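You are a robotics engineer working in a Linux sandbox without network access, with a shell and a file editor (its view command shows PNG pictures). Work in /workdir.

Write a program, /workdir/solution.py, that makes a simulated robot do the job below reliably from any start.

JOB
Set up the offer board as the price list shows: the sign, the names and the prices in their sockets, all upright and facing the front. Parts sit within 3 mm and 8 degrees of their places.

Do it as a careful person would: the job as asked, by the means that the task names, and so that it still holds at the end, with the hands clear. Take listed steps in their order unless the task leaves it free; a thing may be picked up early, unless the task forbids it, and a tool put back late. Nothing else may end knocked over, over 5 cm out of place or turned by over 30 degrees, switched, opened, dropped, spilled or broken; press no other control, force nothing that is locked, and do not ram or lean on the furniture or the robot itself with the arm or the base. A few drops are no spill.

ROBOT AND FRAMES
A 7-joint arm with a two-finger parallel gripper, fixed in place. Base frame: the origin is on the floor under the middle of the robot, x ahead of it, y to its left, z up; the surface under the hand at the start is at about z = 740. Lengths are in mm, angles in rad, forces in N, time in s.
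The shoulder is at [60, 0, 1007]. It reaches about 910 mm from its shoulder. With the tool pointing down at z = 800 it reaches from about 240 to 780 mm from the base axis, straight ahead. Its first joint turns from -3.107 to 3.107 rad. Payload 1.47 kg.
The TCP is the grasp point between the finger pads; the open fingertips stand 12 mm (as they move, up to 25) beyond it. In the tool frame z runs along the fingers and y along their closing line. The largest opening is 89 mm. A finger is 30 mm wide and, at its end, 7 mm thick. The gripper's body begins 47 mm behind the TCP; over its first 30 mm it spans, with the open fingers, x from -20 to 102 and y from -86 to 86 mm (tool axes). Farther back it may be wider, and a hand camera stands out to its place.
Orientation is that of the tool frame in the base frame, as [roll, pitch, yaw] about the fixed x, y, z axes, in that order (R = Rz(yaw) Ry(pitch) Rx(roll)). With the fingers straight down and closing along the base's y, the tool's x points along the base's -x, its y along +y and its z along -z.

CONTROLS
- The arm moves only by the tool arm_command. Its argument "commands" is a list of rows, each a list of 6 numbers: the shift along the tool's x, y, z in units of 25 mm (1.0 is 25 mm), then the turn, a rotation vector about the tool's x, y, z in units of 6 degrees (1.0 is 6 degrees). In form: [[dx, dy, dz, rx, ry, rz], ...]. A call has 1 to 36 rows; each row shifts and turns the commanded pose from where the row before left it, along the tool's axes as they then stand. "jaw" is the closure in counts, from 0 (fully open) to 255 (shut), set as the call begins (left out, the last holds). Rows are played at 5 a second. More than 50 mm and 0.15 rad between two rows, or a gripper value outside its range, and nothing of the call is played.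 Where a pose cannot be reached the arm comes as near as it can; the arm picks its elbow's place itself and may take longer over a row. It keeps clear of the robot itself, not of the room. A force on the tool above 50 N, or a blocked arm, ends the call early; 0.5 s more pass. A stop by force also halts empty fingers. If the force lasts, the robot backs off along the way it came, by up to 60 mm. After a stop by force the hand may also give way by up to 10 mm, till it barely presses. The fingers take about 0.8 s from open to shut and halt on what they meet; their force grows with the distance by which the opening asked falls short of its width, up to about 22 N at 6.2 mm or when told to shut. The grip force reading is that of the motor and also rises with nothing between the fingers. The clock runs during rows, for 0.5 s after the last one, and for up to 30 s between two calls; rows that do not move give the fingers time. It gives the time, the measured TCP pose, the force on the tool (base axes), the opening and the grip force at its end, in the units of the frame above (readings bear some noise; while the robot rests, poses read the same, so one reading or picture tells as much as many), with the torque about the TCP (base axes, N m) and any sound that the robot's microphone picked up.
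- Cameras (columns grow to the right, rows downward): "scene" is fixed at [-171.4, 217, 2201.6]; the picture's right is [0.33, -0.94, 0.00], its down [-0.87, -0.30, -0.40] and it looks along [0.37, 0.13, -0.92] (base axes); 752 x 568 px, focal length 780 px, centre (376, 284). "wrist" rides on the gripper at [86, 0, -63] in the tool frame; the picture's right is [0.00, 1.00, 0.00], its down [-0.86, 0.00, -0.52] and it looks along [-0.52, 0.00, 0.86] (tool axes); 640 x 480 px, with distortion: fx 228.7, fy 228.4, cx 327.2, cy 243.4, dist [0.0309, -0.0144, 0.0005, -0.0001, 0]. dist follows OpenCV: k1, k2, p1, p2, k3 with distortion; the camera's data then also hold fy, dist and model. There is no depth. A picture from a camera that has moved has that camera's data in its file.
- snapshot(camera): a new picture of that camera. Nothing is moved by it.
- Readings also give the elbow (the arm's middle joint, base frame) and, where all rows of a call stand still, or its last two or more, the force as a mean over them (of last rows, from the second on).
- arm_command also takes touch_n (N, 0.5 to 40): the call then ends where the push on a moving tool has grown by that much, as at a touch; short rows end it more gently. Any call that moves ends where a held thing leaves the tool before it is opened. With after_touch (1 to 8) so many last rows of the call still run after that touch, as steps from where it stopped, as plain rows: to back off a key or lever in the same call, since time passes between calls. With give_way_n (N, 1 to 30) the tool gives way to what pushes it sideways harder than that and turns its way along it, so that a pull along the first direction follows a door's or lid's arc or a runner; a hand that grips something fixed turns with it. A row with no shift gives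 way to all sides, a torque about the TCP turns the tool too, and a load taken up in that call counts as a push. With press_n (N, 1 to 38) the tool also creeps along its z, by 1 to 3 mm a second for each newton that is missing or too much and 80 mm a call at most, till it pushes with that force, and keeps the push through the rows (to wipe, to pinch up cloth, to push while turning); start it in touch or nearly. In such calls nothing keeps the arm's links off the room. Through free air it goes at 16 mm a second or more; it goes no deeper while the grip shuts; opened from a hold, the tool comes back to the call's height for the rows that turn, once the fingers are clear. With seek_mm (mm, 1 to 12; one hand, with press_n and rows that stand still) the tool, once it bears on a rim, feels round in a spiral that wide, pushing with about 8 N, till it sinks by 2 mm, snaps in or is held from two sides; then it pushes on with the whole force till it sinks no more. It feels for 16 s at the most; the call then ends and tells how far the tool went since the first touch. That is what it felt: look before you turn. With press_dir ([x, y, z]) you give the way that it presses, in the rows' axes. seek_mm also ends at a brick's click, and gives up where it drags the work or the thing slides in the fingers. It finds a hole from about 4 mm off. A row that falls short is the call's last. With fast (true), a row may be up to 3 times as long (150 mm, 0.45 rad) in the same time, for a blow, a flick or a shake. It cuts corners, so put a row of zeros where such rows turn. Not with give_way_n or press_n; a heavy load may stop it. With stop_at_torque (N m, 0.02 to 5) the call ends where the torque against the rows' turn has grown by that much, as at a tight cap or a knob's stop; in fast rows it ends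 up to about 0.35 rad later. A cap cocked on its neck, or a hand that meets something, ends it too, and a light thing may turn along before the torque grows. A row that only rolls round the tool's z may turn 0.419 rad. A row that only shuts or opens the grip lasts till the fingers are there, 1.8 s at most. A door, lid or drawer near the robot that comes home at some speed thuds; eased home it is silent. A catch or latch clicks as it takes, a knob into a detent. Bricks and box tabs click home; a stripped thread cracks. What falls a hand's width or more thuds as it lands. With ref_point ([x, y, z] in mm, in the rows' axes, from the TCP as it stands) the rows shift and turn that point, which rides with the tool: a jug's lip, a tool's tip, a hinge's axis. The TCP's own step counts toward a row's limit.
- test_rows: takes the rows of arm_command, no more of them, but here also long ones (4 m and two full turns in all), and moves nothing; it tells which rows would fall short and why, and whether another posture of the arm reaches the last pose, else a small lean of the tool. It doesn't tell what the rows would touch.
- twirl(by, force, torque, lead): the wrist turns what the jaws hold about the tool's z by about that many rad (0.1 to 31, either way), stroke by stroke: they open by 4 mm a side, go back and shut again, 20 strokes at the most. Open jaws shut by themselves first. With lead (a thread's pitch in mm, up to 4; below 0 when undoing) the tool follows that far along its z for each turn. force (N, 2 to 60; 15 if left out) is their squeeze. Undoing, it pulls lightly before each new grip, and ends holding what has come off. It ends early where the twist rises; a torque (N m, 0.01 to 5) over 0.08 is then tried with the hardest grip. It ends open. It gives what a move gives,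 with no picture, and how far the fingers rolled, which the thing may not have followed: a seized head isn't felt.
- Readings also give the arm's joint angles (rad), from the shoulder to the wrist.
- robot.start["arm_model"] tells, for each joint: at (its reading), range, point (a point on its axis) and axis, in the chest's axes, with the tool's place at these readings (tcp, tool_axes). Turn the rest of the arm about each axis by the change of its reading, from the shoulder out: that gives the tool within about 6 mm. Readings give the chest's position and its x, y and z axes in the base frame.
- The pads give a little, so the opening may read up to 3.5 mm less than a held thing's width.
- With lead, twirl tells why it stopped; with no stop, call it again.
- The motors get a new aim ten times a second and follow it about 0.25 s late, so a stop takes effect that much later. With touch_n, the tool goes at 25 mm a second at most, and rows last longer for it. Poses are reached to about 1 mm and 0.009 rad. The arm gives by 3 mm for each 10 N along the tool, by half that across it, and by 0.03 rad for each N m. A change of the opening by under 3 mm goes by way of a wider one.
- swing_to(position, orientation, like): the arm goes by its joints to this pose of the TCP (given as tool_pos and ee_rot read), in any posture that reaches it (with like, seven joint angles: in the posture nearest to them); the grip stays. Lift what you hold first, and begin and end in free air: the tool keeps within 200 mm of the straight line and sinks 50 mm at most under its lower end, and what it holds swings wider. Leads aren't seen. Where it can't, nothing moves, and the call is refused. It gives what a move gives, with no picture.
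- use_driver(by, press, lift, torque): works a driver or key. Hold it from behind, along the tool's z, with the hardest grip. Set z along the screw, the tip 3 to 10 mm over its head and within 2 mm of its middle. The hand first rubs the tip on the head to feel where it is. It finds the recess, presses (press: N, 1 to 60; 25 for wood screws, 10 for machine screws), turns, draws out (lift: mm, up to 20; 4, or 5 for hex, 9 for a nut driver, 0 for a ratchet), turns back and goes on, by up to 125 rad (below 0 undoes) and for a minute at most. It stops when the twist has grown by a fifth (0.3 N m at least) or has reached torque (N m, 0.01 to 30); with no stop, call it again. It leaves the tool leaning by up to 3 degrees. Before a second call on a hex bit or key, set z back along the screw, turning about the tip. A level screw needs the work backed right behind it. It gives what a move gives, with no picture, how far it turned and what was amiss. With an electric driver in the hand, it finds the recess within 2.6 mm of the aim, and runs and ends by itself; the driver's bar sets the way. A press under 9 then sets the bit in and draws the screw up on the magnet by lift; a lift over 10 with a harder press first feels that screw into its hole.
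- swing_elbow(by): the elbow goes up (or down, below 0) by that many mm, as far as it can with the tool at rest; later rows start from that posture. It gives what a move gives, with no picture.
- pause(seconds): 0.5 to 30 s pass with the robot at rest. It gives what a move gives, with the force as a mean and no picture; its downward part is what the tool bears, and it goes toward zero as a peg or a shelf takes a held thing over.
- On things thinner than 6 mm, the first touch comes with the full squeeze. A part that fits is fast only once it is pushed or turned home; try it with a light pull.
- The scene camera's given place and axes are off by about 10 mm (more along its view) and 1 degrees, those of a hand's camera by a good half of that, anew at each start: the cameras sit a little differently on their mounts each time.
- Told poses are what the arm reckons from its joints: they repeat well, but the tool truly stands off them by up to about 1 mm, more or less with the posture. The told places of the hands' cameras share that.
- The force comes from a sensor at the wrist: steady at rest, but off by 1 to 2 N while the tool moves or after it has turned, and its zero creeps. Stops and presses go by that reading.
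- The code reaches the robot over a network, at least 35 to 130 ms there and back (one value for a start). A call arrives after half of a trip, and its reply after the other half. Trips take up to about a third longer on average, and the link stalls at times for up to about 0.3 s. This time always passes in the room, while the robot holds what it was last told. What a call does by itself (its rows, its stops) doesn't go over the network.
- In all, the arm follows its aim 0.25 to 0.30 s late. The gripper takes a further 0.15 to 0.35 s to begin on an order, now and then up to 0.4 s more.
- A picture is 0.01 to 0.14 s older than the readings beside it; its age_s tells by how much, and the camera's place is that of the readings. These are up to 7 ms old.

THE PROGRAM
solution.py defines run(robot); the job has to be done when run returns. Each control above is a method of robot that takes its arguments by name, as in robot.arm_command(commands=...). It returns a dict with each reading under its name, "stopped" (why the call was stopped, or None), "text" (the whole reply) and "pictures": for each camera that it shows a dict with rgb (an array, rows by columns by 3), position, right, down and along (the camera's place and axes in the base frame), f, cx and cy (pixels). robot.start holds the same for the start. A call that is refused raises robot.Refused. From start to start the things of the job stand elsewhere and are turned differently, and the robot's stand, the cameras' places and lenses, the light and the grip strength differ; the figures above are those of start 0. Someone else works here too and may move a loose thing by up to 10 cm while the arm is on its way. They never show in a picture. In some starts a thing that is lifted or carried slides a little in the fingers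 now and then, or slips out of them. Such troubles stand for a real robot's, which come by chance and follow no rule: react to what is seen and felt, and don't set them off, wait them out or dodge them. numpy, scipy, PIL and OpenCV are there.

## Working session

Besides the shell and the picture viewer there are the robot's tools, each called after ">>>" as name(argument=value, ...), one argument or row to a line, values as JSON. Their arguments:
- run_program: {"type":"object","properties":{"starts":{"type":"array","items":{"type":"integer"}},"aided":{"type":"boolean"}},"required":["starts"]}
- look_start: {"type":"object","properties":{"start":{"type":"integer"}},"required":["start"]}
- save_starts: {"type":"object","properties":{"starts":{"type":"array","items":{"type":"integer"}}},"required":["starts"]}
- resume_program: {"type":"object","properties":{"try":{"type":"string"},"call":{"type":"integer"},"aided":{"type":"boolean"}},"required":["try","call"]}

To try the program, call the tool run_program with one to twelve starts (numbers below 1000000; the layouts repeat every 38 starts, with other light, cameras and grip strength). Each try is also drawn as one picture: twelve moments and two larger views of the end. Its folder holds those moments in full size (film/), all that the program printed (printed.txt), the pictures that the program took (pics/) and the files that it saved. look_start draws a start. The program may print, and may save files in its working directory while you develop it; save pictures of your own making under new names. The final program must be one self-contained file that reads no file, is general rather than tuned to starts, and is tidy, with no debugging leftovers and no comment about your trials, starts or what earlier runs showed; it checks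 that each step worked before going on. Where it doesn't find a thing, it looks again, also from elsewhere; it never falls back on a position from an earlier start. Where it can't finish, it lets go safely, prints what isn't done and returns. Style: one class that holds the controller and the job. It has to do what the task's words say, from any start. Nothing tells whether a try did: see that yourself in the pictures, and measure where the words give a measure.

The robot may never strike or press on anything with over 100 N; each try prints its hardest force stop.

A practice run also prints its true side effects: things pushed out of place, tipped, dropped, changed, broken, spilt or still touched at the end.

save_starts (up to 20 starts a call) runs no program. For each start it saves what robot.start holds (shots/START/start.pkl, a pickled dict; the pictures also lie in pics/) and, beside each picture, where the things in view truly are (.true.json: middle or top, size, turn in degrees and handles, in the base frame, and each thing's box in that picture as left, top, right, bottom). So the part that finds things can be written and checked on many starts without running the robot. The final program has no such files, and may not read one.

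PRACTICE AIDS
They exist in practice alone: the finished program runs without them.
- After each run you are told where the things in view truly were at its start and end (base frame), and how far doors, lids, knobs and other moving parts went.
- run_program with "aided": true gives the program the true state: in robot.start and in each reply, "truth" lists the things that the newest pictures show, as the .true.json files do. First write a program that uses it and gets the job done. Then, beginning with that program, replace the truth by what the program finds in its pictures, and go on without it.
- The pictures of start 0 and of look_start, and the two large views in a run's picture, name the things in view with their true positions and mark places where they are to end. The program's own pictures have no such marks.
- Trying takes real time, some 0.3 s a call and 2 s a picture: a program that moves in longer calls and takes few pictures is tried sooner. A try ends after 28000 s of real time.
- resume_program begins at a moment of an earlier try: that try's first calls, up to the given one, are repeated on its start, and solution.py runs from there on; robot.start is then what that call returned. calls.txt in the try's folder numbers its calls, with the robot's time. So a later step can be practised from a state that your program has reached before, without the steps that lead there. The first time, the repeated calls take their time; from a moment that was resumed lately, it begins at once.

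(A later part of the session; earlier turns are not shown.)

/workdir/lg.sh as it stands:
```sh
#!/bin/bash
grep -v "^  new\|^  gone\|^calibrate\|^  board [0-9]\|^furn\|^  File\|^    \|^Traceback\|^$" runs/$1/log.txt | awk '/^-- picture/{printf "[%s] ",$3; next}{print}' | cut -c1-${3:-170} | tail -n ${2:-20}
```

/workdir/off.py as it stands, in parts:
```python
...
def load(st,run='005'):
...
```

>>> run_program(
  starts=[19,33,6,22,18,7],
  aided=true,
)

```text
start 19: the program ran to its end; ended at 710 s after 381 calls; force stops 0; side effects: none; picture: runs/015_start19/film.png
truly, at the start (base frame, mm): offer board middle [471.0, 515.0, 798.0], turned -141.0 degrees; offer sign middle [264.0, 716.0, 772.0], turned -45.0 degrees; soy sauce name block middle [86.0, 495.0, 758.0], turned 150.0 degrees; number seven block middle [680.0, 15.0, 758.0], turned 159.0 degrees; number nine block middle [414.0, 327.0, 758.0], turned 148.0 degrees; number five block middle [426.0, 149.0, 758.0], turned -25.0 degrees; oyster sauce name block middle [100.0, 740.0, 749.0], turned 45.0 degrees; number five block middle [629.0, 296.0, 762.0], turned 89.0 degrees; number eight block middle [391.0, 269.0, 758.0], turned -176.0 degrees; number zero block middle [354.0, 299.0, 758.0], turned -100.0 degrees; sugar name block middle [293.0, 790.0, 758.0], turned -32.0 degrees; number three block middle [742.0, 25.0, 758.0], turned 0.0 degrees; number six block middle [542.0, 46.0, 758.0], turned 9.0 degrees; number zero block middle [658.0, 149.0, 762.0], turned 108.0 degrees; number two block middle [516.0, 198.0, 762.0], turned -65.0 degrees; number one block middle [605.0, 202.0, 762.0], turned -45.0 degrees
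truly, at the end (base frame, mm): offer board middle [471.0, 515.0, 798.0], turned -141.0 degrees; offer sign middle [526.0, 447.0, 874.0], turned -141.0 degrees; soy sauce name block middle [550.0, 535.0, 831.0], turned -141.0 degrees; number seven block middle [484.0, 481.0, 831.0], turned -141.0 degrees; number nine block middle [444.0, 448.0, 831.0], turned -141.0 degrees; number five block middle [412.0, 422.0, 831.0], turned -141.0 degrees; oyster sauce name block middle [514.0, 579.0, 799.0], turned -141.0 degrees; number five block middle [447.0, 526.0, 799.0], turned -141.0 degrees; number eight block middle [407.0, 493.0, 799.0], turned -141.0 degrees; number zero block middle [375.0, 467.0, 799.0], turned -141.0 degrees; sugar name block middle [477.0, 625.0, 767.0], turned -141.0 degrees; number three block middle [411.0, 570.0, 767.0], turned -141.0 degrees; number six block middle [370.0, 538.0, 767.0], turned -141.0 degrees; number zero block middle [339.0, 512.0, 767.0], turned -141.0 degrees; name tray middle [187.0, 640.0, 746.0], turned -45.0 degrees; vinegar name block middle [129.0, 624.0, 762.0], turned -51.0 degrees
The offer board is set up.
cpu 91 s, robot 710 s, 70 pictures

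start 33: the program ran to its end; ended at 545 s after 317 calls; force stops 0; side effects: none; picture: runs/015_start33/film.png
truly, at the start (base frame, mm): offer board middle [345.0, 469.0, 798.0], turned -47.0 degrees; offer sign middle [193.0, 716.0, 772.0], turned -45.0 degrees; soy sauce name block middle [139.0, 428.0, 758.0], turned 177.0 degrees; number seven block middle [581.0, 276.0, 762.0], turned -19.0 degrees; number nine block middle [489.0, 343.0, 762.0], turned -98.0 degrees; number five block middle [609.0, 40.0, 758.0], turned 41.0 degrees; oyster sauce name block middle [299.0, 733.0, 758.0], turned -40.0 degrees; number five block middle [564.0, 21.0, 758.0], turned 22.0 degrees; number eight block middle [294.0, 264.0, 758.0], turned 55.0 degrees; number zero block middle [355.0, 174.0, 758.0], turned -88.0 degrees; sugar name block middle [133.0, 699.0, 762.0], turned -48.0 degrees; number three block middle [494.0, 606.0, 758.0], turned 128.0 degrees; number six block middle [243.0, 334.0, 758.0], turned 67.0 degrees; number zero block middle [663.0, 105.0, 758.0], turned -169.0 degrees; vinegar name block middle [58.0, 624.0, 762.0], turned -51.0 degrees; name tray middle [117.0, 640.0, 746.0], turned -45.0 degrees
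truly, at the end (base frame, mm): offer board middle [345.0, 470.0, 798.0], turned -47.0 degrees; offer sign middle [409.0, 529.0, 874.0], turned -47.0 degrees; soy sauce name block middle [320.0, 548.0, 831.0], turned -47.0 degrees; number seven block middle [379.0, 485.0, 831.0], turned -47.0 degrees; number nine block middle [414.0, 446.0, 831.0], turned -47.0 degrees; number five block middle [442.0, 417.0, 831.0], turned -48.0 degrees; oyster sauce name block middle [278.0, 509.0, 799.0], turned -48.0 degrees; number five block middle [336.0, 444.0, 799.0], turned -48.0 degrees; number eight block middle [371.0, 407.0, 799.0], turned -48.0 degrees; number zero block middle [355.0, 338.0, 767.0], turned -48.0 degrees; sugar name block middle [236.0, 468.0, 767.0], turned -47.0 degrees; number three block middle [293.0, 406.0, 767.0], turned -47.0 degrees; number six block middle [329.0, 368.0, 767.0], turned -48.0 degrees; number zero block middle [399.0, 378.0, 799.0], turned -47.0 degrees; name tray middle [117.0, 640.0, 746.0], turned -45.0 degrees; vinegar name block middle [58.0, 624.0, 762.0], turned -51.0 degrees
The offer board is set up.
cpu 38 s, robot 545 s, 60 pictures

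start 6: the program ran to its end; ended at 636 s after 379 calls; force stops 0; side effects: none; picture: runs/015_start6/film.png
truly, at the start (base frame, mm): offer board middle [458.0, 109.0, 798.0], turned -93.0 degrees; offer sign middle [546.0, 390.0, 772.0], turned -93.0 degrees; soy sauce name block middle [650.0, 121.0, 758.0], turned -1.0 degrees; number seven block middle [304.0, -40.0, 758.0], turned -18.0 degrees; number nine block middle [513.0, -248.0, 762.0], turned -90.0 degrees; number five block middle [614.0, -44.0, 758.0], turned -81.0 degrees; oyster sauce name block middle [639.0, 371.0, 758.0], turned -76.0 degrees; number five block middle [511.0, -360.0, 758.0], turned -88.0 degrees; number eight block middle [771.0, 40.0, 758.0], turned 17.0 degrees; number zero block middle [302.0, 29.0, 758.0], turned -34.0 degrees; sugar name block middle [260.0, 322.0, 749.0], turned 97.0 degrees; number three block middle [287.0, -253.0, 758.0], turned 102.0 degrees; number six block middle [484.0, -457.0, 758.0], turned -151.0 degrees; number zero block middle [459.0, -186.0, 762.0], turned 78.0 degrees; number two block middle [355.0, -175.0, 762.0], turned -110.0 degrees
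truly, at the end (base frame, mm): offer board middle [458.0, 109.0, 798.0], turned -93.0 degrees; offer sign middle [545.0, 105.0, 874.0], turned -93.0 degrees; soy sauce name block middle [497.0, 182.0, 831.0], turned -93.0 degrees; number seven block middle [493.0, 96.0, 831.0], turned -93.0 degrees; number nine block middle [489.0, 44.0, 831.0], turned -93.0 degrees; number five block middle [435.0, 99.0, 799.0], turned -93.0 degrees; oyster sauce name block middle [440.0, 185.0, 799.0], turned -93.0 degrees; number five block middle [487.0, 4.0, 831.0], turned -93.0 degrees; number eight block middle [432.0, 47.0, 799.0], turned -93.0 degrees; number zero block middle [371.0, 10.0, 767.0], turned -94.0 degrees; sugar name block middle [381.0, 188.0, 767.0], turned -93.0 degrees; number three block middle [377.0, 103.0, 767.0], turned -93.0 degrees; number six block middle [374.0, 50.0, 767.0], turned -93.0 degrees; number zero block middle [430.0, 7.0, 799.0], turned -93.0 degrees; name tray middle [438.0, 395.0, 746.0], turned -93.0 degrees; vinegar name block middle [386.0, 428.0, 762.0], turned -99.0 degrees
The offer board is set up.
cpu 36 s, robot 636 s, 72 pictures

start 22: the program ran to its end; ended at 827 s after 492 calls; force stops 0; side effects: none; picture: runs/015_start22/film.png
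truly, at the start (base frame, mm): offer board middle [436.0, 359.0, 798.0], turned -49.0 degrees; offer sign middle [289.0, 621.0, 772.0], turned -43.0 degrees; soy sauce name block middle [237.0, 522.0, 762.0], turned -40.0 degrees; number seven block middle [679.0, 414.0, 758.0], turned 74.0 degrees; number nine block middle [748.0, 355.0, 758.0], turned 154.0 degrees; number five block middle [682.0, 287.0, 758.0], turned 81.0 degrees; oyster sauce name block middle [204.0, 331.0, 758.0], turned 171.0 degrees; number five block middle [610.0, 300.0, 749.0], turned -179.0 degrees; number eight block middle [396.0, 107.0, 758.0], turned -113.0 degrees; number zero block middle [440.0, 123.0, 749.0], turned -65.0 degrees; sugar name block middle [278.0, 559.0, 762.0], turned -60.0 degrees; number three block middle [670.0, 67.0, 762.0], turned 71.0 degrees; number six block middle [283.0, 291.0, 758.0], turned -174.0 degrees; number zero block middle [689.0, -145.0, 758.0], turned 6.0 degrees; number two block middle [552.0, 92.0, 762.0], turned -65.0 degrees; number one block middle [640.0, 95.0, 762.0], turned -45.0 degrees
truly, at the end (base frame, mm): offer board middle [436.0, 359.0, 798.0], turned -49.0 degrees; offer sign middle [502.0, 416.0, 874.0], turned -49.0 degrees; soy sauce name block middle [414.0, 438.0, 831.0], turned -49.0 degrees; number seven block middle [470.0, 373.0, 831.0], turned -49.0 degrees; number nine block middle [504.0, 333.0, 831.0], turned -49.0 degrees; number five block middle [427.0, 335.0, 799.0], turned -49.0 degrees; oyster sauce name block middle [370.0, 400.0, 799.0], turned -49.0 degrees; number five block middle [531.0, 303.0, 831.0], turned -49.0 degrees; number eight block middle [459.0, 296.0, 799.0], turned -49.0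 degrees; number zero block middle [486.0, 266.0, 799.0], turned -49.0 degrees; sugar name block middle [326.0, 362.0, 767.0], turned -49.0 degrees; number three block middle [382.0, 297.0, 767.0], turned -49.0 degrees; number six block middle [417.0, 257.0, 767.0], turned -49.0 degrees; number zero block middle [443.0, 228.0, 767.0], turned -49.0 degrees; number two block middle [552.0, 92.0, 762.0], turned -65.0 degrees; number tray middle [619.0, 117.0, 746.0], turned -45.0 degrees
'3': the part slipped out of the fingers
'6': the part slipped out of the fingers
The offer board is set up.
cpu 45 s, robot 827 s, 90 pictures

start 18: the program ran to its end; ended at 767 s after 456 calls; force stops 0; side effects: none; picture: runs/015_start18/film.png
truly, at the start (base frame, mm): offer board middle [399.0, 574.0, 798.0], turned -134.0 degrees; offer sign middle [193.0, 787.0, 772.0], turned -45.0 degrees; soy sauce name block middle [120.0, 747.0, 762.0], turned 156.0 degrees; number seven block middle [358.0, 222.0, 758.0], turned 143.0 degrees; number nine block middle [480.0, 118.0, 758.0], turned -144.0 degrees; number five block middle [482.0, 384.0, 762.0], turned -6.0 degrees; oyster sauce name block middle [13.0, 661.0, 762.0], turned 144.0 degrees; number five block middle [524.0, 344.0, 762.0], turned 22.0 degrees; number eight block middle [698.0, 242.0, 758.0], turned 124.0 degrees; number zero block middle [269.0, 323.0, 758.0], turned -156.0 degrees; sugar name block middle [202.0, 508.0, 758.0], turned 134.0 degrees; number three block middle [344.0, 372.0, 758.0], turned 155.0 degrees; number six block middle [529.0, 485.0, 758.0], turned -27.0 degrees; number zero block middle [554.0, 296.0, 762.0], turned 137.0 degrees; vinegar name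 block middle [58.0, 694.0, 762.0], turned -51.0 degrees; name tray middle [117.0, 711.0, 746.0], turned -45.0 degrees
truly, at the end (base frame, mm): offer board middle [399.0, 574.0, 798.0], turned -134.0 degrees; offer sign middle [462.0, 515.0, 874.0], turned -134.0 degrees; soy sauce name block middle [475.0, 603.0, 831.0], turned -134.0 degrees; number seven block middle [416.0, 542.0, 831.0], turned -134.0 degrees; number nine block middle [380.0, 505.0, 831.0], turned -134.0 degrees; number five block middle [374.0, 582.0, 799.0], turned -134.0 degrees; oyster sauce name block middle [434.0, 643.0, 799.0], turned -134.0 degrees; number five block middle [353.0, 475.0, 831.0], turned -134.0 degrees; number eight block middle [338.0, 544.0, 799.0], turned -134.0 degrees; number zero block middle [268.0, 555.0, 767.0], turned -134.0 degrees; sugar name block middle [391.0, 684.0, 767.0], turned -134.0 degrees; number three block middle [332.0, 622.0, 767.0], turned -133.0 degrees; number six block middle [296.0, 585.0, 767.0], turned -133.0 degrees; number zero block middle [311.0, 515.0, 799.0], turned -134.0 degrees; name tray middle [117.0, 711.0, 746.0], turned -45.0 degrees; number two block middle [445.0, 269.0, 762.0], turned -65.0 degrees
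'9': the part slipped out of the fingers
The offer board is set up.
cpu 42 s, robot 767 s, 83 pictures

start 7: the program ran to its end; ended at 554 s after 330 calls; force stops 0; side effects: none; picture: runs/015_start7/film.png
truly, at the start (base frame, mm): offer board middle [503.0, 528.0, 798.0], turned -140.0 degrees; offer sign middle [273.0, 727.0, 772.0], turned -52.0 degrees; soy sauce name block middle [259.0, 397.0, 758.0], turned 0.0 degrees; number seven block middle [646.0, 364.0, 758.0], turned 75.0 degrees; number nine block middle [515.0, 293.0, 762.0], turned 139.0 degrees; number five block middle [572.0, 313.0, 762.0], turned 4.0 degrees; oyster sauce name block middle [374.0, 344.0, 758.0], turned -1.0 degrees; number five block middle [703.0, 84.0, 758.0], turned -127.0 degrees; number eight block middle [443.0, 302.0, 758.0], turned 132.0 degrees; number zero block middle [778.0, 175.0, 758.0], turned -12.0 degrees; sugar name block middle [185.0, 660.0, 762.0], turned -35.0 degrees; number three block middle [289.0, 310.0, 758.0], turned 113.0 degrees; number six block middle [359.0, 231.0, 758.0], turned -26.0 degrees; number zero block middle [422.0, 184.0, 758.0], turned 115.0 degrees; vinegar name block middle [128.0, 652.0, 762.0], turned -58.0 degrees; name tray middle [188.0, 661.0, 746.0], turned -52.0 degrees
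truly, at the end (base frame, mm): offer board middle [503.0, 528.0, 798.0], turned -140.0 degrees; offer sign middle [559.0, 461.0, 874.0], turned -140.0 degrees; soy sauce name block middle [583.0, 549.0, 831.0], turned -140.0 degrees; number seven block middle [516.0, 493.0, 831.0], turned -140.0 degrees; number nine block middle [476.0, 460.0, 831.0], turned -141.0 degrees; number five block middle [479.0, 538.0, 799.0], turned -140.0 degrees; oyster sauce name block middle [546.0, 593.0, 799.0], turned -140.0 degrees; number five block middle [445.0, 434.0, 831.0], turned -140.0 degrees; number eight block middle [440.0, 505.0, 799.0], turned -140.0 degrees; number zero block middle [409.0, 479.0, 799.0], turned -141.0 degrees; sugar name block middle [509.0, 638.0, 767.0], turned -140.0 degrees; number three block middle [442.0, 582.0, 767.0], turned -140.0 degrees; number six block middle [402.0, 550.0, 767.0], turned -140.0 degrees; number zero block middle [372.0, 524.0, 767.0], turned -140.0 degrees; price list middle [338.0, 906.0, 873.0], turned -49.0 degrees; name tray middle [188.0, 661.0, 746.0], turned -52.0 degrees
The offer board is set up.
cpu 31 s, robot 554 s, 62 pictures
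```

```bash
cd /workdir && cat > chk.py <<'E'
"""final state per run folder, from the newest truth of every thing (aided runs)"""
import sys,glob,pickle,numpy as np
for run in sorted(glob.glob('/workdir/runs/%s_start*'%sys.argv[1])):
    st,calls=pickle.load(open(run+'/calls.pkl','rb')); last={}
    T=[r['truth'] for n,k,r in calls if n=='snapshot' and r.get('truth')]
    bad=[]
    for t in T[-1]+T[-2]:
        if ('block' in t['name'] or 'sign' in t['name']) and t.get('tilt',0)>2: bad.append((t['name'],t['tilt']))
    log=open(run+'/log.txt').read()
    print(run.split('/')[-1],'tilted',bad,{k:log.count(k) for k in ('MISHAP','probed','UNTANGLE','LOOSEN','PUSH','pinpoint','examine','UNSEEN','STOPPED','SHORT','SOUND','move [')})
E
python chk.py 015; ./lg.sh 015_start22 400 | grep -v "^\[[0-9]*\]   hold\|line up\|picked" | head -120
```

```text
015_start18 tilted [] {'MISHAP': 1, 'probed': 11, 'UNTANGLE': 0, 'LOOSEN': 1, 'PUSH': 0, 'pinpoint': 1, 'examine': 8, 'UNSEEN': 0, 'STOPPED': 1, 'SHORT': 0, 'SOUND': 0, 'move [': 19}
015_start19 tilted [] {'MISHAP': 0, 'probed': 4, 'UNTANGLE': 0, 'LOOSEN': 0, 'PUSH': 0, 'pinpoint': 0, 'examine': 5, 'UNSEEN': 0, 'STOPPED': 0, 'SHORT': 0, 'SOUND': 0, 'move [': 16}
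015_start22 tilted [] {'MISHAP': 2, 'probed': 8, 'UNTANGLE': 1, 'LOOSEN': 0, 'PUSH': 0, 'pinpoint': 1, 'examine': 17, 'UNSEEN': 0, 'STOPPED': 2, 'SHORT': 0, 'SOUND': 2, 'move [': 20}
015_start33 tilted [] {'MISHAP': 0, 'probed': 8, 'UNTANGLE': 0, 'LOOSEN': 0, 'PUSH': 0, 'pinpoint': 0, 'examine': 4, 'UNSEEN': 0, 'STOPPED': 0, 'SHORT': 0, 'SOUND': 0, 'move [': 13}
015_start6 tilted [] {'MISHAP': 0, 'probed': 6, 'UNTANGLE': 0, 'LOOSEN': 0, 'PUSH': 0, 'pinpoint': 0, 'examine': 11, 'UNSEEN': 0, 'STOPPED': 0, 'SHORT': 0, 'SOUND': 0, 'move [': 15}
015_start7 tilted [] {'MISHAP': 0, 'probed': 7, 'UNTANGLE': 0, 'LOOSEN': 0, 'PUSH': 0, 'pinpoint': 0, 'examine': 3, 'UNSEEN': 0, 'STOPPED': 0, 'SHORT': 0, 'SOUND': 0, 'move [': 14}
[1] [2] [3] [4] [5] [6] [7] [8] [9] [10] [11] examine name [204 332 758|yaw 171 up -0.00 -0.00 1.00] 1
[12] serve 0 SUGAR [278 559 762|yaw -60 up -0.00 0.00 1.00]
[13] move [278 559 784|yaw -60 up 0.00 0.00 -1.00] open 36 to 0  grip [ 0.  0. 22.]
  lowered 0.0 [ 0.2 -0.2]
[15]   shows SUGAR 0.94 42
examine digit [439 123 749|yaw -63 up 0.00 1.00 0.00] 1
[16] examine digit [670 67 762|yaw 70 up -0.00 -0.00 1.00] 1
[17] serve 1 3 [670 67 762|yaw 71 up -0.00 -0.00 1.00]
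[18] move [666 58 784|yaw 70 up -0.00 -0.00 -1.00] open 26 to 1  grip [-10.   0.  22.]
STOPPED arm_command stopped in row 31: the held thing left the tool; the commanded pose is now the measured one
SOUND ['heard: thud']
MISHAP the part slipped out of the fingers [376 304 919|yaw -49 up -0.00 -0.00 -1.00] 
[19] [20] [21] [22]   pinpoint digit [390 298 768|yaw 41 up -0.94 -0.18 -0.30] 0.94 0.79
examine digit [390 298 768|yaw -139 up 0.94 0.18 -0.30] 1
[23]   shows None 0.86 44
examine digit [390 298 768|yaw -139 up 0.94 0.18 -0.30] 2
[24]   shows None 0.89 43
serve 1 None [390 298 768|yaw -139 up 0.94 0.18 -0.30]
[25]   shows None 0.79 33
move [369 289 792|yaw 180 up -0.73 0.18 -0.66] open 36 to None [596 195 762|yaw -160 up 0.00 0.00 1.00] grip [29.5  0.  14.5]
  lowered 1.9 [1.7 0.2]
examine digit [596 195 764|yaw -160 up -0.00 -0.00 1.00] 1
UNTANGLE [ 2.4 -1.1 -1.9  2.6  0.3 -1.2 -1.1]
[27] serve 1 3 [597 195 762|yaw -161 up 0.00 -0.00 1.00]
[28] move [597 196 784|yaw 18 up -0.00 0.00 -1.00] open 36 to 1  grip [-0.  0. 22.]
  lowered 0.5 [0.3 0.8]
[30]   shows 3 0.94 34
serve 2 6 [283 291 758|yaw -175 up -0.00 0.00 1.00]
[31] move [283 291 780|yaw -175 up -0.00 -0.00 -1.00] open 36 to 2  grip [ 0.  0. 22.]
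STOPPED arm_command stopped in row 18: the held thing left the tool; the commanded pose is now the measured one
SOUND ['heard: thud']
MISHAP the part slipped out of the fingers [332 287 919|yaw 102 up 0.00 -0.00 -1.00] 
[32] examine digit [314 291 758|yaw 132 up -0.00 0.00 1.00] 1
[33] serve 2 6 [314 291 758|yaw 129 up -0.00 0.00 1.00]
[34] move [314 291 780|yaw 129 up 0.00 -0.00 -1.00] open 36 to 2  grip [ 0.  0. 22.]
  lowered 8.8 [ 0.1 -0. ]
  probed 1.7 0.0 0.5
[37]   shows 6 0.97 32
serve 3 0 [688 -145 758|yaw 6 up 0.00 -0.00 1.00]
[38] move [688 -144 780|yaw 4 up -0.00 0.00 -1.00] open 36 to 3  grip [ 0.  0. 22.]
  lowered 0.4 [0.3 0.1]
[40]   shows 0 0.99 32
serve 4 OYSTER SAUCE [204 331 758|yaw 171 up -0.00 0.00 1.00]
[41] move [204 332 780|yaw -9 up -0.00 -0.00 -1.00] open 36 to 4  grip [-0.  0. 22.]
  lowered 0.7 [-0.1  0.4]
[43]   shows OYSTER SAUCE 1.0 42
serve 5 5 [681 287 758|yaw 82 up -0.00 -0.00 1.00]
[44]   board searched None
move [681 287 780|yaw 81 up -0.00 -0.00 -1.00] open 36 to 5  grip [ 0.  0. 22.]
  lowered 0.1 [0.3 0.3]
[46]   shows 5 0.95 32
serve 6 8 [396 107 758|yaw -114 up 0.00 -0.00 1.00]
[47] move [395 105 780|yaw -114 up 0.00 -0.00 -1.00] open 36 to 6  grip [ 2.  0. 22.]
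  lowered 6.5 [ 0.5 -0.6]
  probed 0.0 0.0 8.8
  probed -1.7 0.0 8.6
  probed 0.0 1.7 8.9
  probed 0.0 -1.7 8.7
  probed 1.7 1.7 8.1
  probed -1.7 -1.7 8.6
  probed 1.7 -1.7 2.1
[50]   shows 8 0.98 32
examine digit [610 300 749|yaw -179 up 0.00 1.00 -0.00] 1
[51] examine digit [609 300 749|yaw -179 up 0.00 1.00 -0.00] 2
[52] examine digit [440 123 749|yaw -65 up 0.00 1.00 0.00] 2
[53] serve 7 0 [441 123 749|yaw -65 up 0.00 1.00 -0.00]
[54] move [439 123 770|yaw 24 up -0.00 0.00 -1.00] open 44 to None [596 195 753|yaw 20 up 0.00 1.00 0.00] grip [ 0.  20.9 -0. ]
  lowered 0.8 [0.4 0.7]
serve 7 0 [596 195 754|yaw 20 up 0.00 1.00 0.00]
[56] move [601 182 778|yaw -70 up -0.50 0.00 -0.87] open 44 to None [596 195 762|yaw 110 up 0.00 0.00 1.00] grip [ 0.  25.4 14.4]
  lowered 0.7 [ 0.4 -0.2]
serve 7 0 [595 195 763|yaw 110 up 0.00 -0.00 1.00]
[58] move [595 196 784|yaw -69 up 0.00 0.00 -1.00] open 36 to 7  grip [-0.  0. 22.]
  lowered 0.2 [0.3 0.4]
[60]   shows 0 1.0 30
serve 8 SOY SAUCE [238 522 762|yaw -40 up -0.00 0.00 1.00]
[61] move [237 522 784|yaw 140 up -0.00 -0.00 -1.00] open 36 to 8  grip [-0.  0. 22.]
  lowered 1.1 [0.1 0.5]
[63]   shows SOY SAUCE 0.99 40
serve 9 7 [679 415 758|yaw 74 up -0.00 -0.00 1.00]
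[64] move [678 412 780|yaw 74 up 0.17 0.00 -0.98] open 36 to 9  grip [-2.6  0.  21.8]
  lowered 0.4 [ 0.1 -0.2]
[66]   shows 7 0.94 32
serve 10 9 [747 355 758|yaw 154 up -0.00 0.00 1.00]
[67] move [741 358 782|yaw -25 up 0.50 -0.00 -0.87] open 36 to 10  grip [ 7.5  0.  24. ]
  lowered 1.0 [0.5 0.2]
[69]   shows 9 0.93 32
examine digit [609 299 749|yaw -179 up -0.00 1.00 -0.00] 3
[70] examine digit [609 299 749|yaw -179 up -0.00 1.00 -0.00] 4
[71] examine digit [609 299 749|yaw -179 up -0.00 1.00 -0.00] 5
[72] examine digit [609 299 749|yaw -179 up -0.00 1.00 -0.00] 6
[73] serve 11 None [609 299 749|yaw -179 up -0.00 1.00 -0.00]
[74] move [609 289 774|yaw 91 up 0.50 -0.00 -0.87] open 34 to None [554 161 753|yaw 18 up 0.00 1.00 0.00] grip [  0.   25.4 -10.4]
  lowered -0.3 [-0.3 -0.6]
examine digit [555 162 752|yaw 18 up -0.00 1.00 0.00] 1
[76] examine digit [555 162 753|yaw 18 up 0.00 1.00 -0.00] 2
[77] examine digit [555 162 753|yaw 18 up -0.00 1.00 -0.00] 3
[78] serve 11 5 [555 162 753|yaw 18 up -0.00 1.00 0.00]
[79] move [560 146 777|yaw -72 up -0.64 0.00 -0.77] open 44 to None [596 195 762|yaw -160 up 0.00 0.00 1.00] grip [ 0.  23.9 16.5]
  lowered -0.2 [-0.6  0.4]
serve 11 5 [596 194 762|yaw -160 up 0.00 0.00 1.00]
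[81] move [595 195 784|yaw 21 up -0.00 0.00 -1.00] open 36 to 11  grip [-0.  0. 22.]
  lowered 0.7 [-0.6  0.6]
[83]   shows 5 0.98 30
serve 12 SPECIAL OFFER [289 621 772|yaw -43 up 0.00 -0.00 1.00]
[84] move [289 621 787|yaw 137 up 0.00 -0.00 -1.00] open 32 to 12  grip [-0.  0. 15.]
  lowered 0.1 [0.2 0.4]
[87]   shows SPECIAL OFFER 0.98 48
[88] [89]   shows SUGAR 1.0 40
  shows 3 0.95 37
  shows 6 0.95 37
  shows 0 0.89 34
  shows OYSTER SAUCE 1.0 33
  shows 5 0.95 25
  shows 8 0.88 37
  shows 0 0.96 34
  shows SOY SAUCE 1.0 33
  shows 7 0.0 0
[90]   shows 7 0.99 32
  shows 9 0.98 37
```

View /workdir/runs/015_start19/film.png

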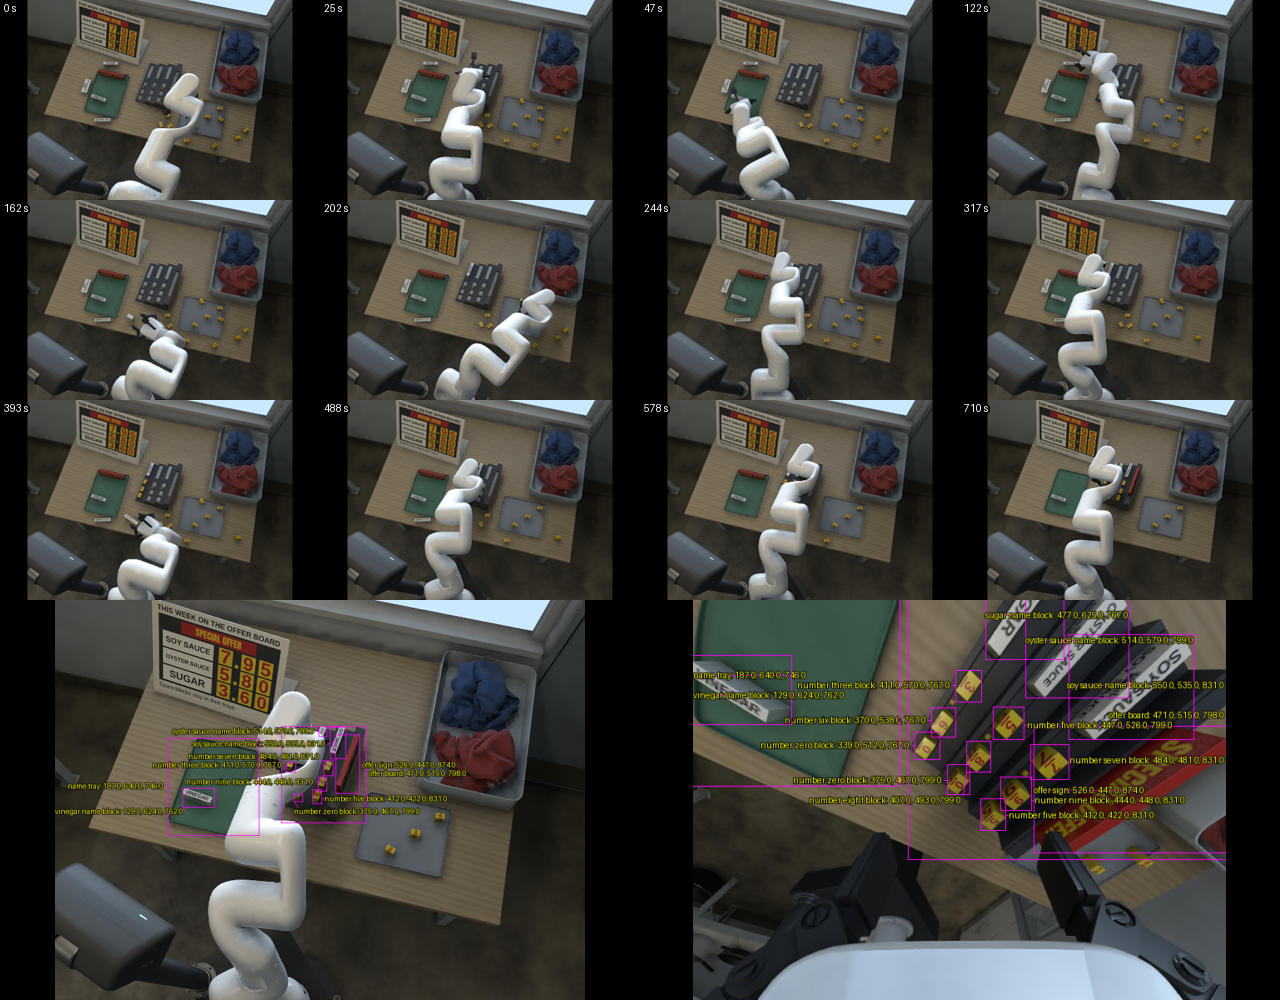

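```bash
cd /workdir && ./lg.sh 015_start18 400 | grep -v "  hold\|line up\|picked" | sed -n '40,125p'
```

```text
  lowered 1.1 [-0.2  0.1]
[41]   shows 0 0.94 34
serve 8 SOY SAUCE [118 748 762|yaw 156 up 0.00 -0.00 1.00]
[42] move [125 745 782|yaw 156 up 0.50 -0.00 -0.87] open 36 to None [132 540 758|yaw 37 up 0.00 0.00 1.00] grip [-7.5  0.  20. ]
  lowered 0.4 [ 0.3 -0.3]
serve 8 SOY SAUCE [132 541 758|yaw 37 up 0.00 0.00 1.00]
[44] move [133 542 784|yaw -143 up 0.17 0.00 -0.98] open 36 to 8  grip [ 2.6  0.  25.8]
  lowered -0.0 [0.5 0.7]
[46]   shows SOY SAUCE 1.0 42
serve 9 7 [359 223 758|yaw 144 up -0.00 -0.00 1.00]
[47] move [359 223 780|yaw -38 up 0.00 0.00 -1.00] open 36 to 9  grip [-0.  0. 22.]
  lowered -0.2 [ 0.5 -0.3]
[49]   shows 7 1.0 32
serve 10 9 [481 120 758|yaw -144 up 0.00 0.00 1.00]
[50] move [481 120 780|yaw 35 up -0.00 0.00 -1.00] open 36 to 10  grip [-0.  0. 22.]
STOPPED arm_command stopped in row 20: the held thing left the tool; the commanded pose is now the measured one
MISHAP the part slipped out of the fingers [380 507 925|yaw 46 up 0.00 -0.00 -1.00] 
[51] [52] [53] [54]   pinpoint digit [358 535 805|yaw 48 up -0.01 -0.02 -1.00] 0.89 0.49
examine digit [358 535 805|yaw 48 up -0.01 -0.02 -1.00] 1
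[55]   shows None 1.0 30
examine digit [358 535 805|yaw 48 up -0.01 -0.02 -1.00] 2
[56]   shows None 0.95 36
serve 10 None [358 535 805|yaw 48 up -0.01 -0.02 -1.00]
LOOSEN 6
[57]   shows None 0.98 30
move [333 550 832|yaw 136 up -0.00 0.00 -1.00] open 34 to None [292 409 758|yaw 60 up 0.00 0.00 1.00] grip [ 0.  -6.  32.9]
[58]   shows None 1.0 32
  lowered -0.2 [-1.2 -0.3]
serve 10 None [358 535 805|yaw 48 up -0.01 -0.02 -1.00]
[59]   shows None 0.98 40
move [343 548 826|yaw 138 up -0.33 -0.01 -0.94] open 34 to None [158 536 749|yaw 125 up 0.00 1.00 0.00] grip [  0.   19.6 -21. ]
  lowered -0.2 [-0.   0.1]
examine digit [159 536 749|yaw 125 up -0.00 1.00 0.00] 1
[61] examine digit [158 537 749|yaw 124 up 0.00 1.00 -0.00] 2
[62] serve 10 9 [158 538 749|yaw 124 up 0.00 1.00 -0.00]
[63] move [168 545 775|yaw 34 up -0.34 -0.00 -0.94] open 44 to None [158 536 758|yaw 80 up 0.00 0.00 1.00] grip [ 0.  26.5 12.1]
  lowered 0.7 [ 0.7 -0.4]
serve 10 9 [158 536 759|yaw 80 up -0.00 0.00 1.00]
[65] move [159 538 780|yaw 80 up -0.00 -0.00 -1.00] open 36 to 10  grip [ 0.  0. 22.]
  lowered -1.3 [-0.9  0.3]
[67]   shows 9 0.99 34
serve 6 8 [291 409 758|yaw 60 up -0.00 -0.00 1.00]
[68] move [292 411 788|yaw 60 up -0.00 0.00 -1.00] open 36 to 6  grip [ 2.  0. 30.]
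  lowered 6.5 [ 0.7 -0.1]
  probed 1.7 0.0 0.8
[71]   shows 8 1.0 30
serve 11 5 [525 346 762|yaw 21 up -0.00 -0.00 1.00]
[72] move [524 346 784|yaw -158 up -0.00 -0.00 -1.00] open 36 to 11  grip [-0.  0. 22.]
  lowered -0.8 [0.1 0.4]
[74]   shows 5 1.0 30
serve 12 SPECIAL OFFER [193 788 772|yaw -45 up -0.00 -0.00 1.00]
[75] move [199 782 797|yaw 135 up 0.64 0.00 -0.77] open 32 to 12  grip [ 9.6  0.  24.5]
  lowered 11.2 [8.7 0.1]
  probed 0.0 0.0 3.7
  probed 1.7 0.0 11.7
  probed -1.7 0.0 4.0
  probed 0.0 1.7 3.4
  probed 0.0 -1.7 2.8
[79]   shows SPECIAL OFFER 1.0 34
[80] [81]   shows SUGAR 1.0 40
  shows 3 0.99 37
  shows 6 0.99 32
  shows 0 1.0 10
[82]   shows 0 0.98 32
  shows OYSTER SAUCE 1.0 37
  shows 5 0.97 37
  shows 0 0.99 34
  shows SOY SAUCE 0.0 0
  shows SOY SAUCE 0.22 1
[83]   shows SOY SAUCE 1.0 40
  shows 7 0.0 0
  shows 7 0.99 37
  shows 9 0.0 0
  shows 9 0.93 37
  shows 8 0.96 37
  shows 5 0.0 0
  shows 5 0.99 32
  shows SPECIAL OFFER 0.0 0
  shows SPECIAL OFFER 0.84 28
```

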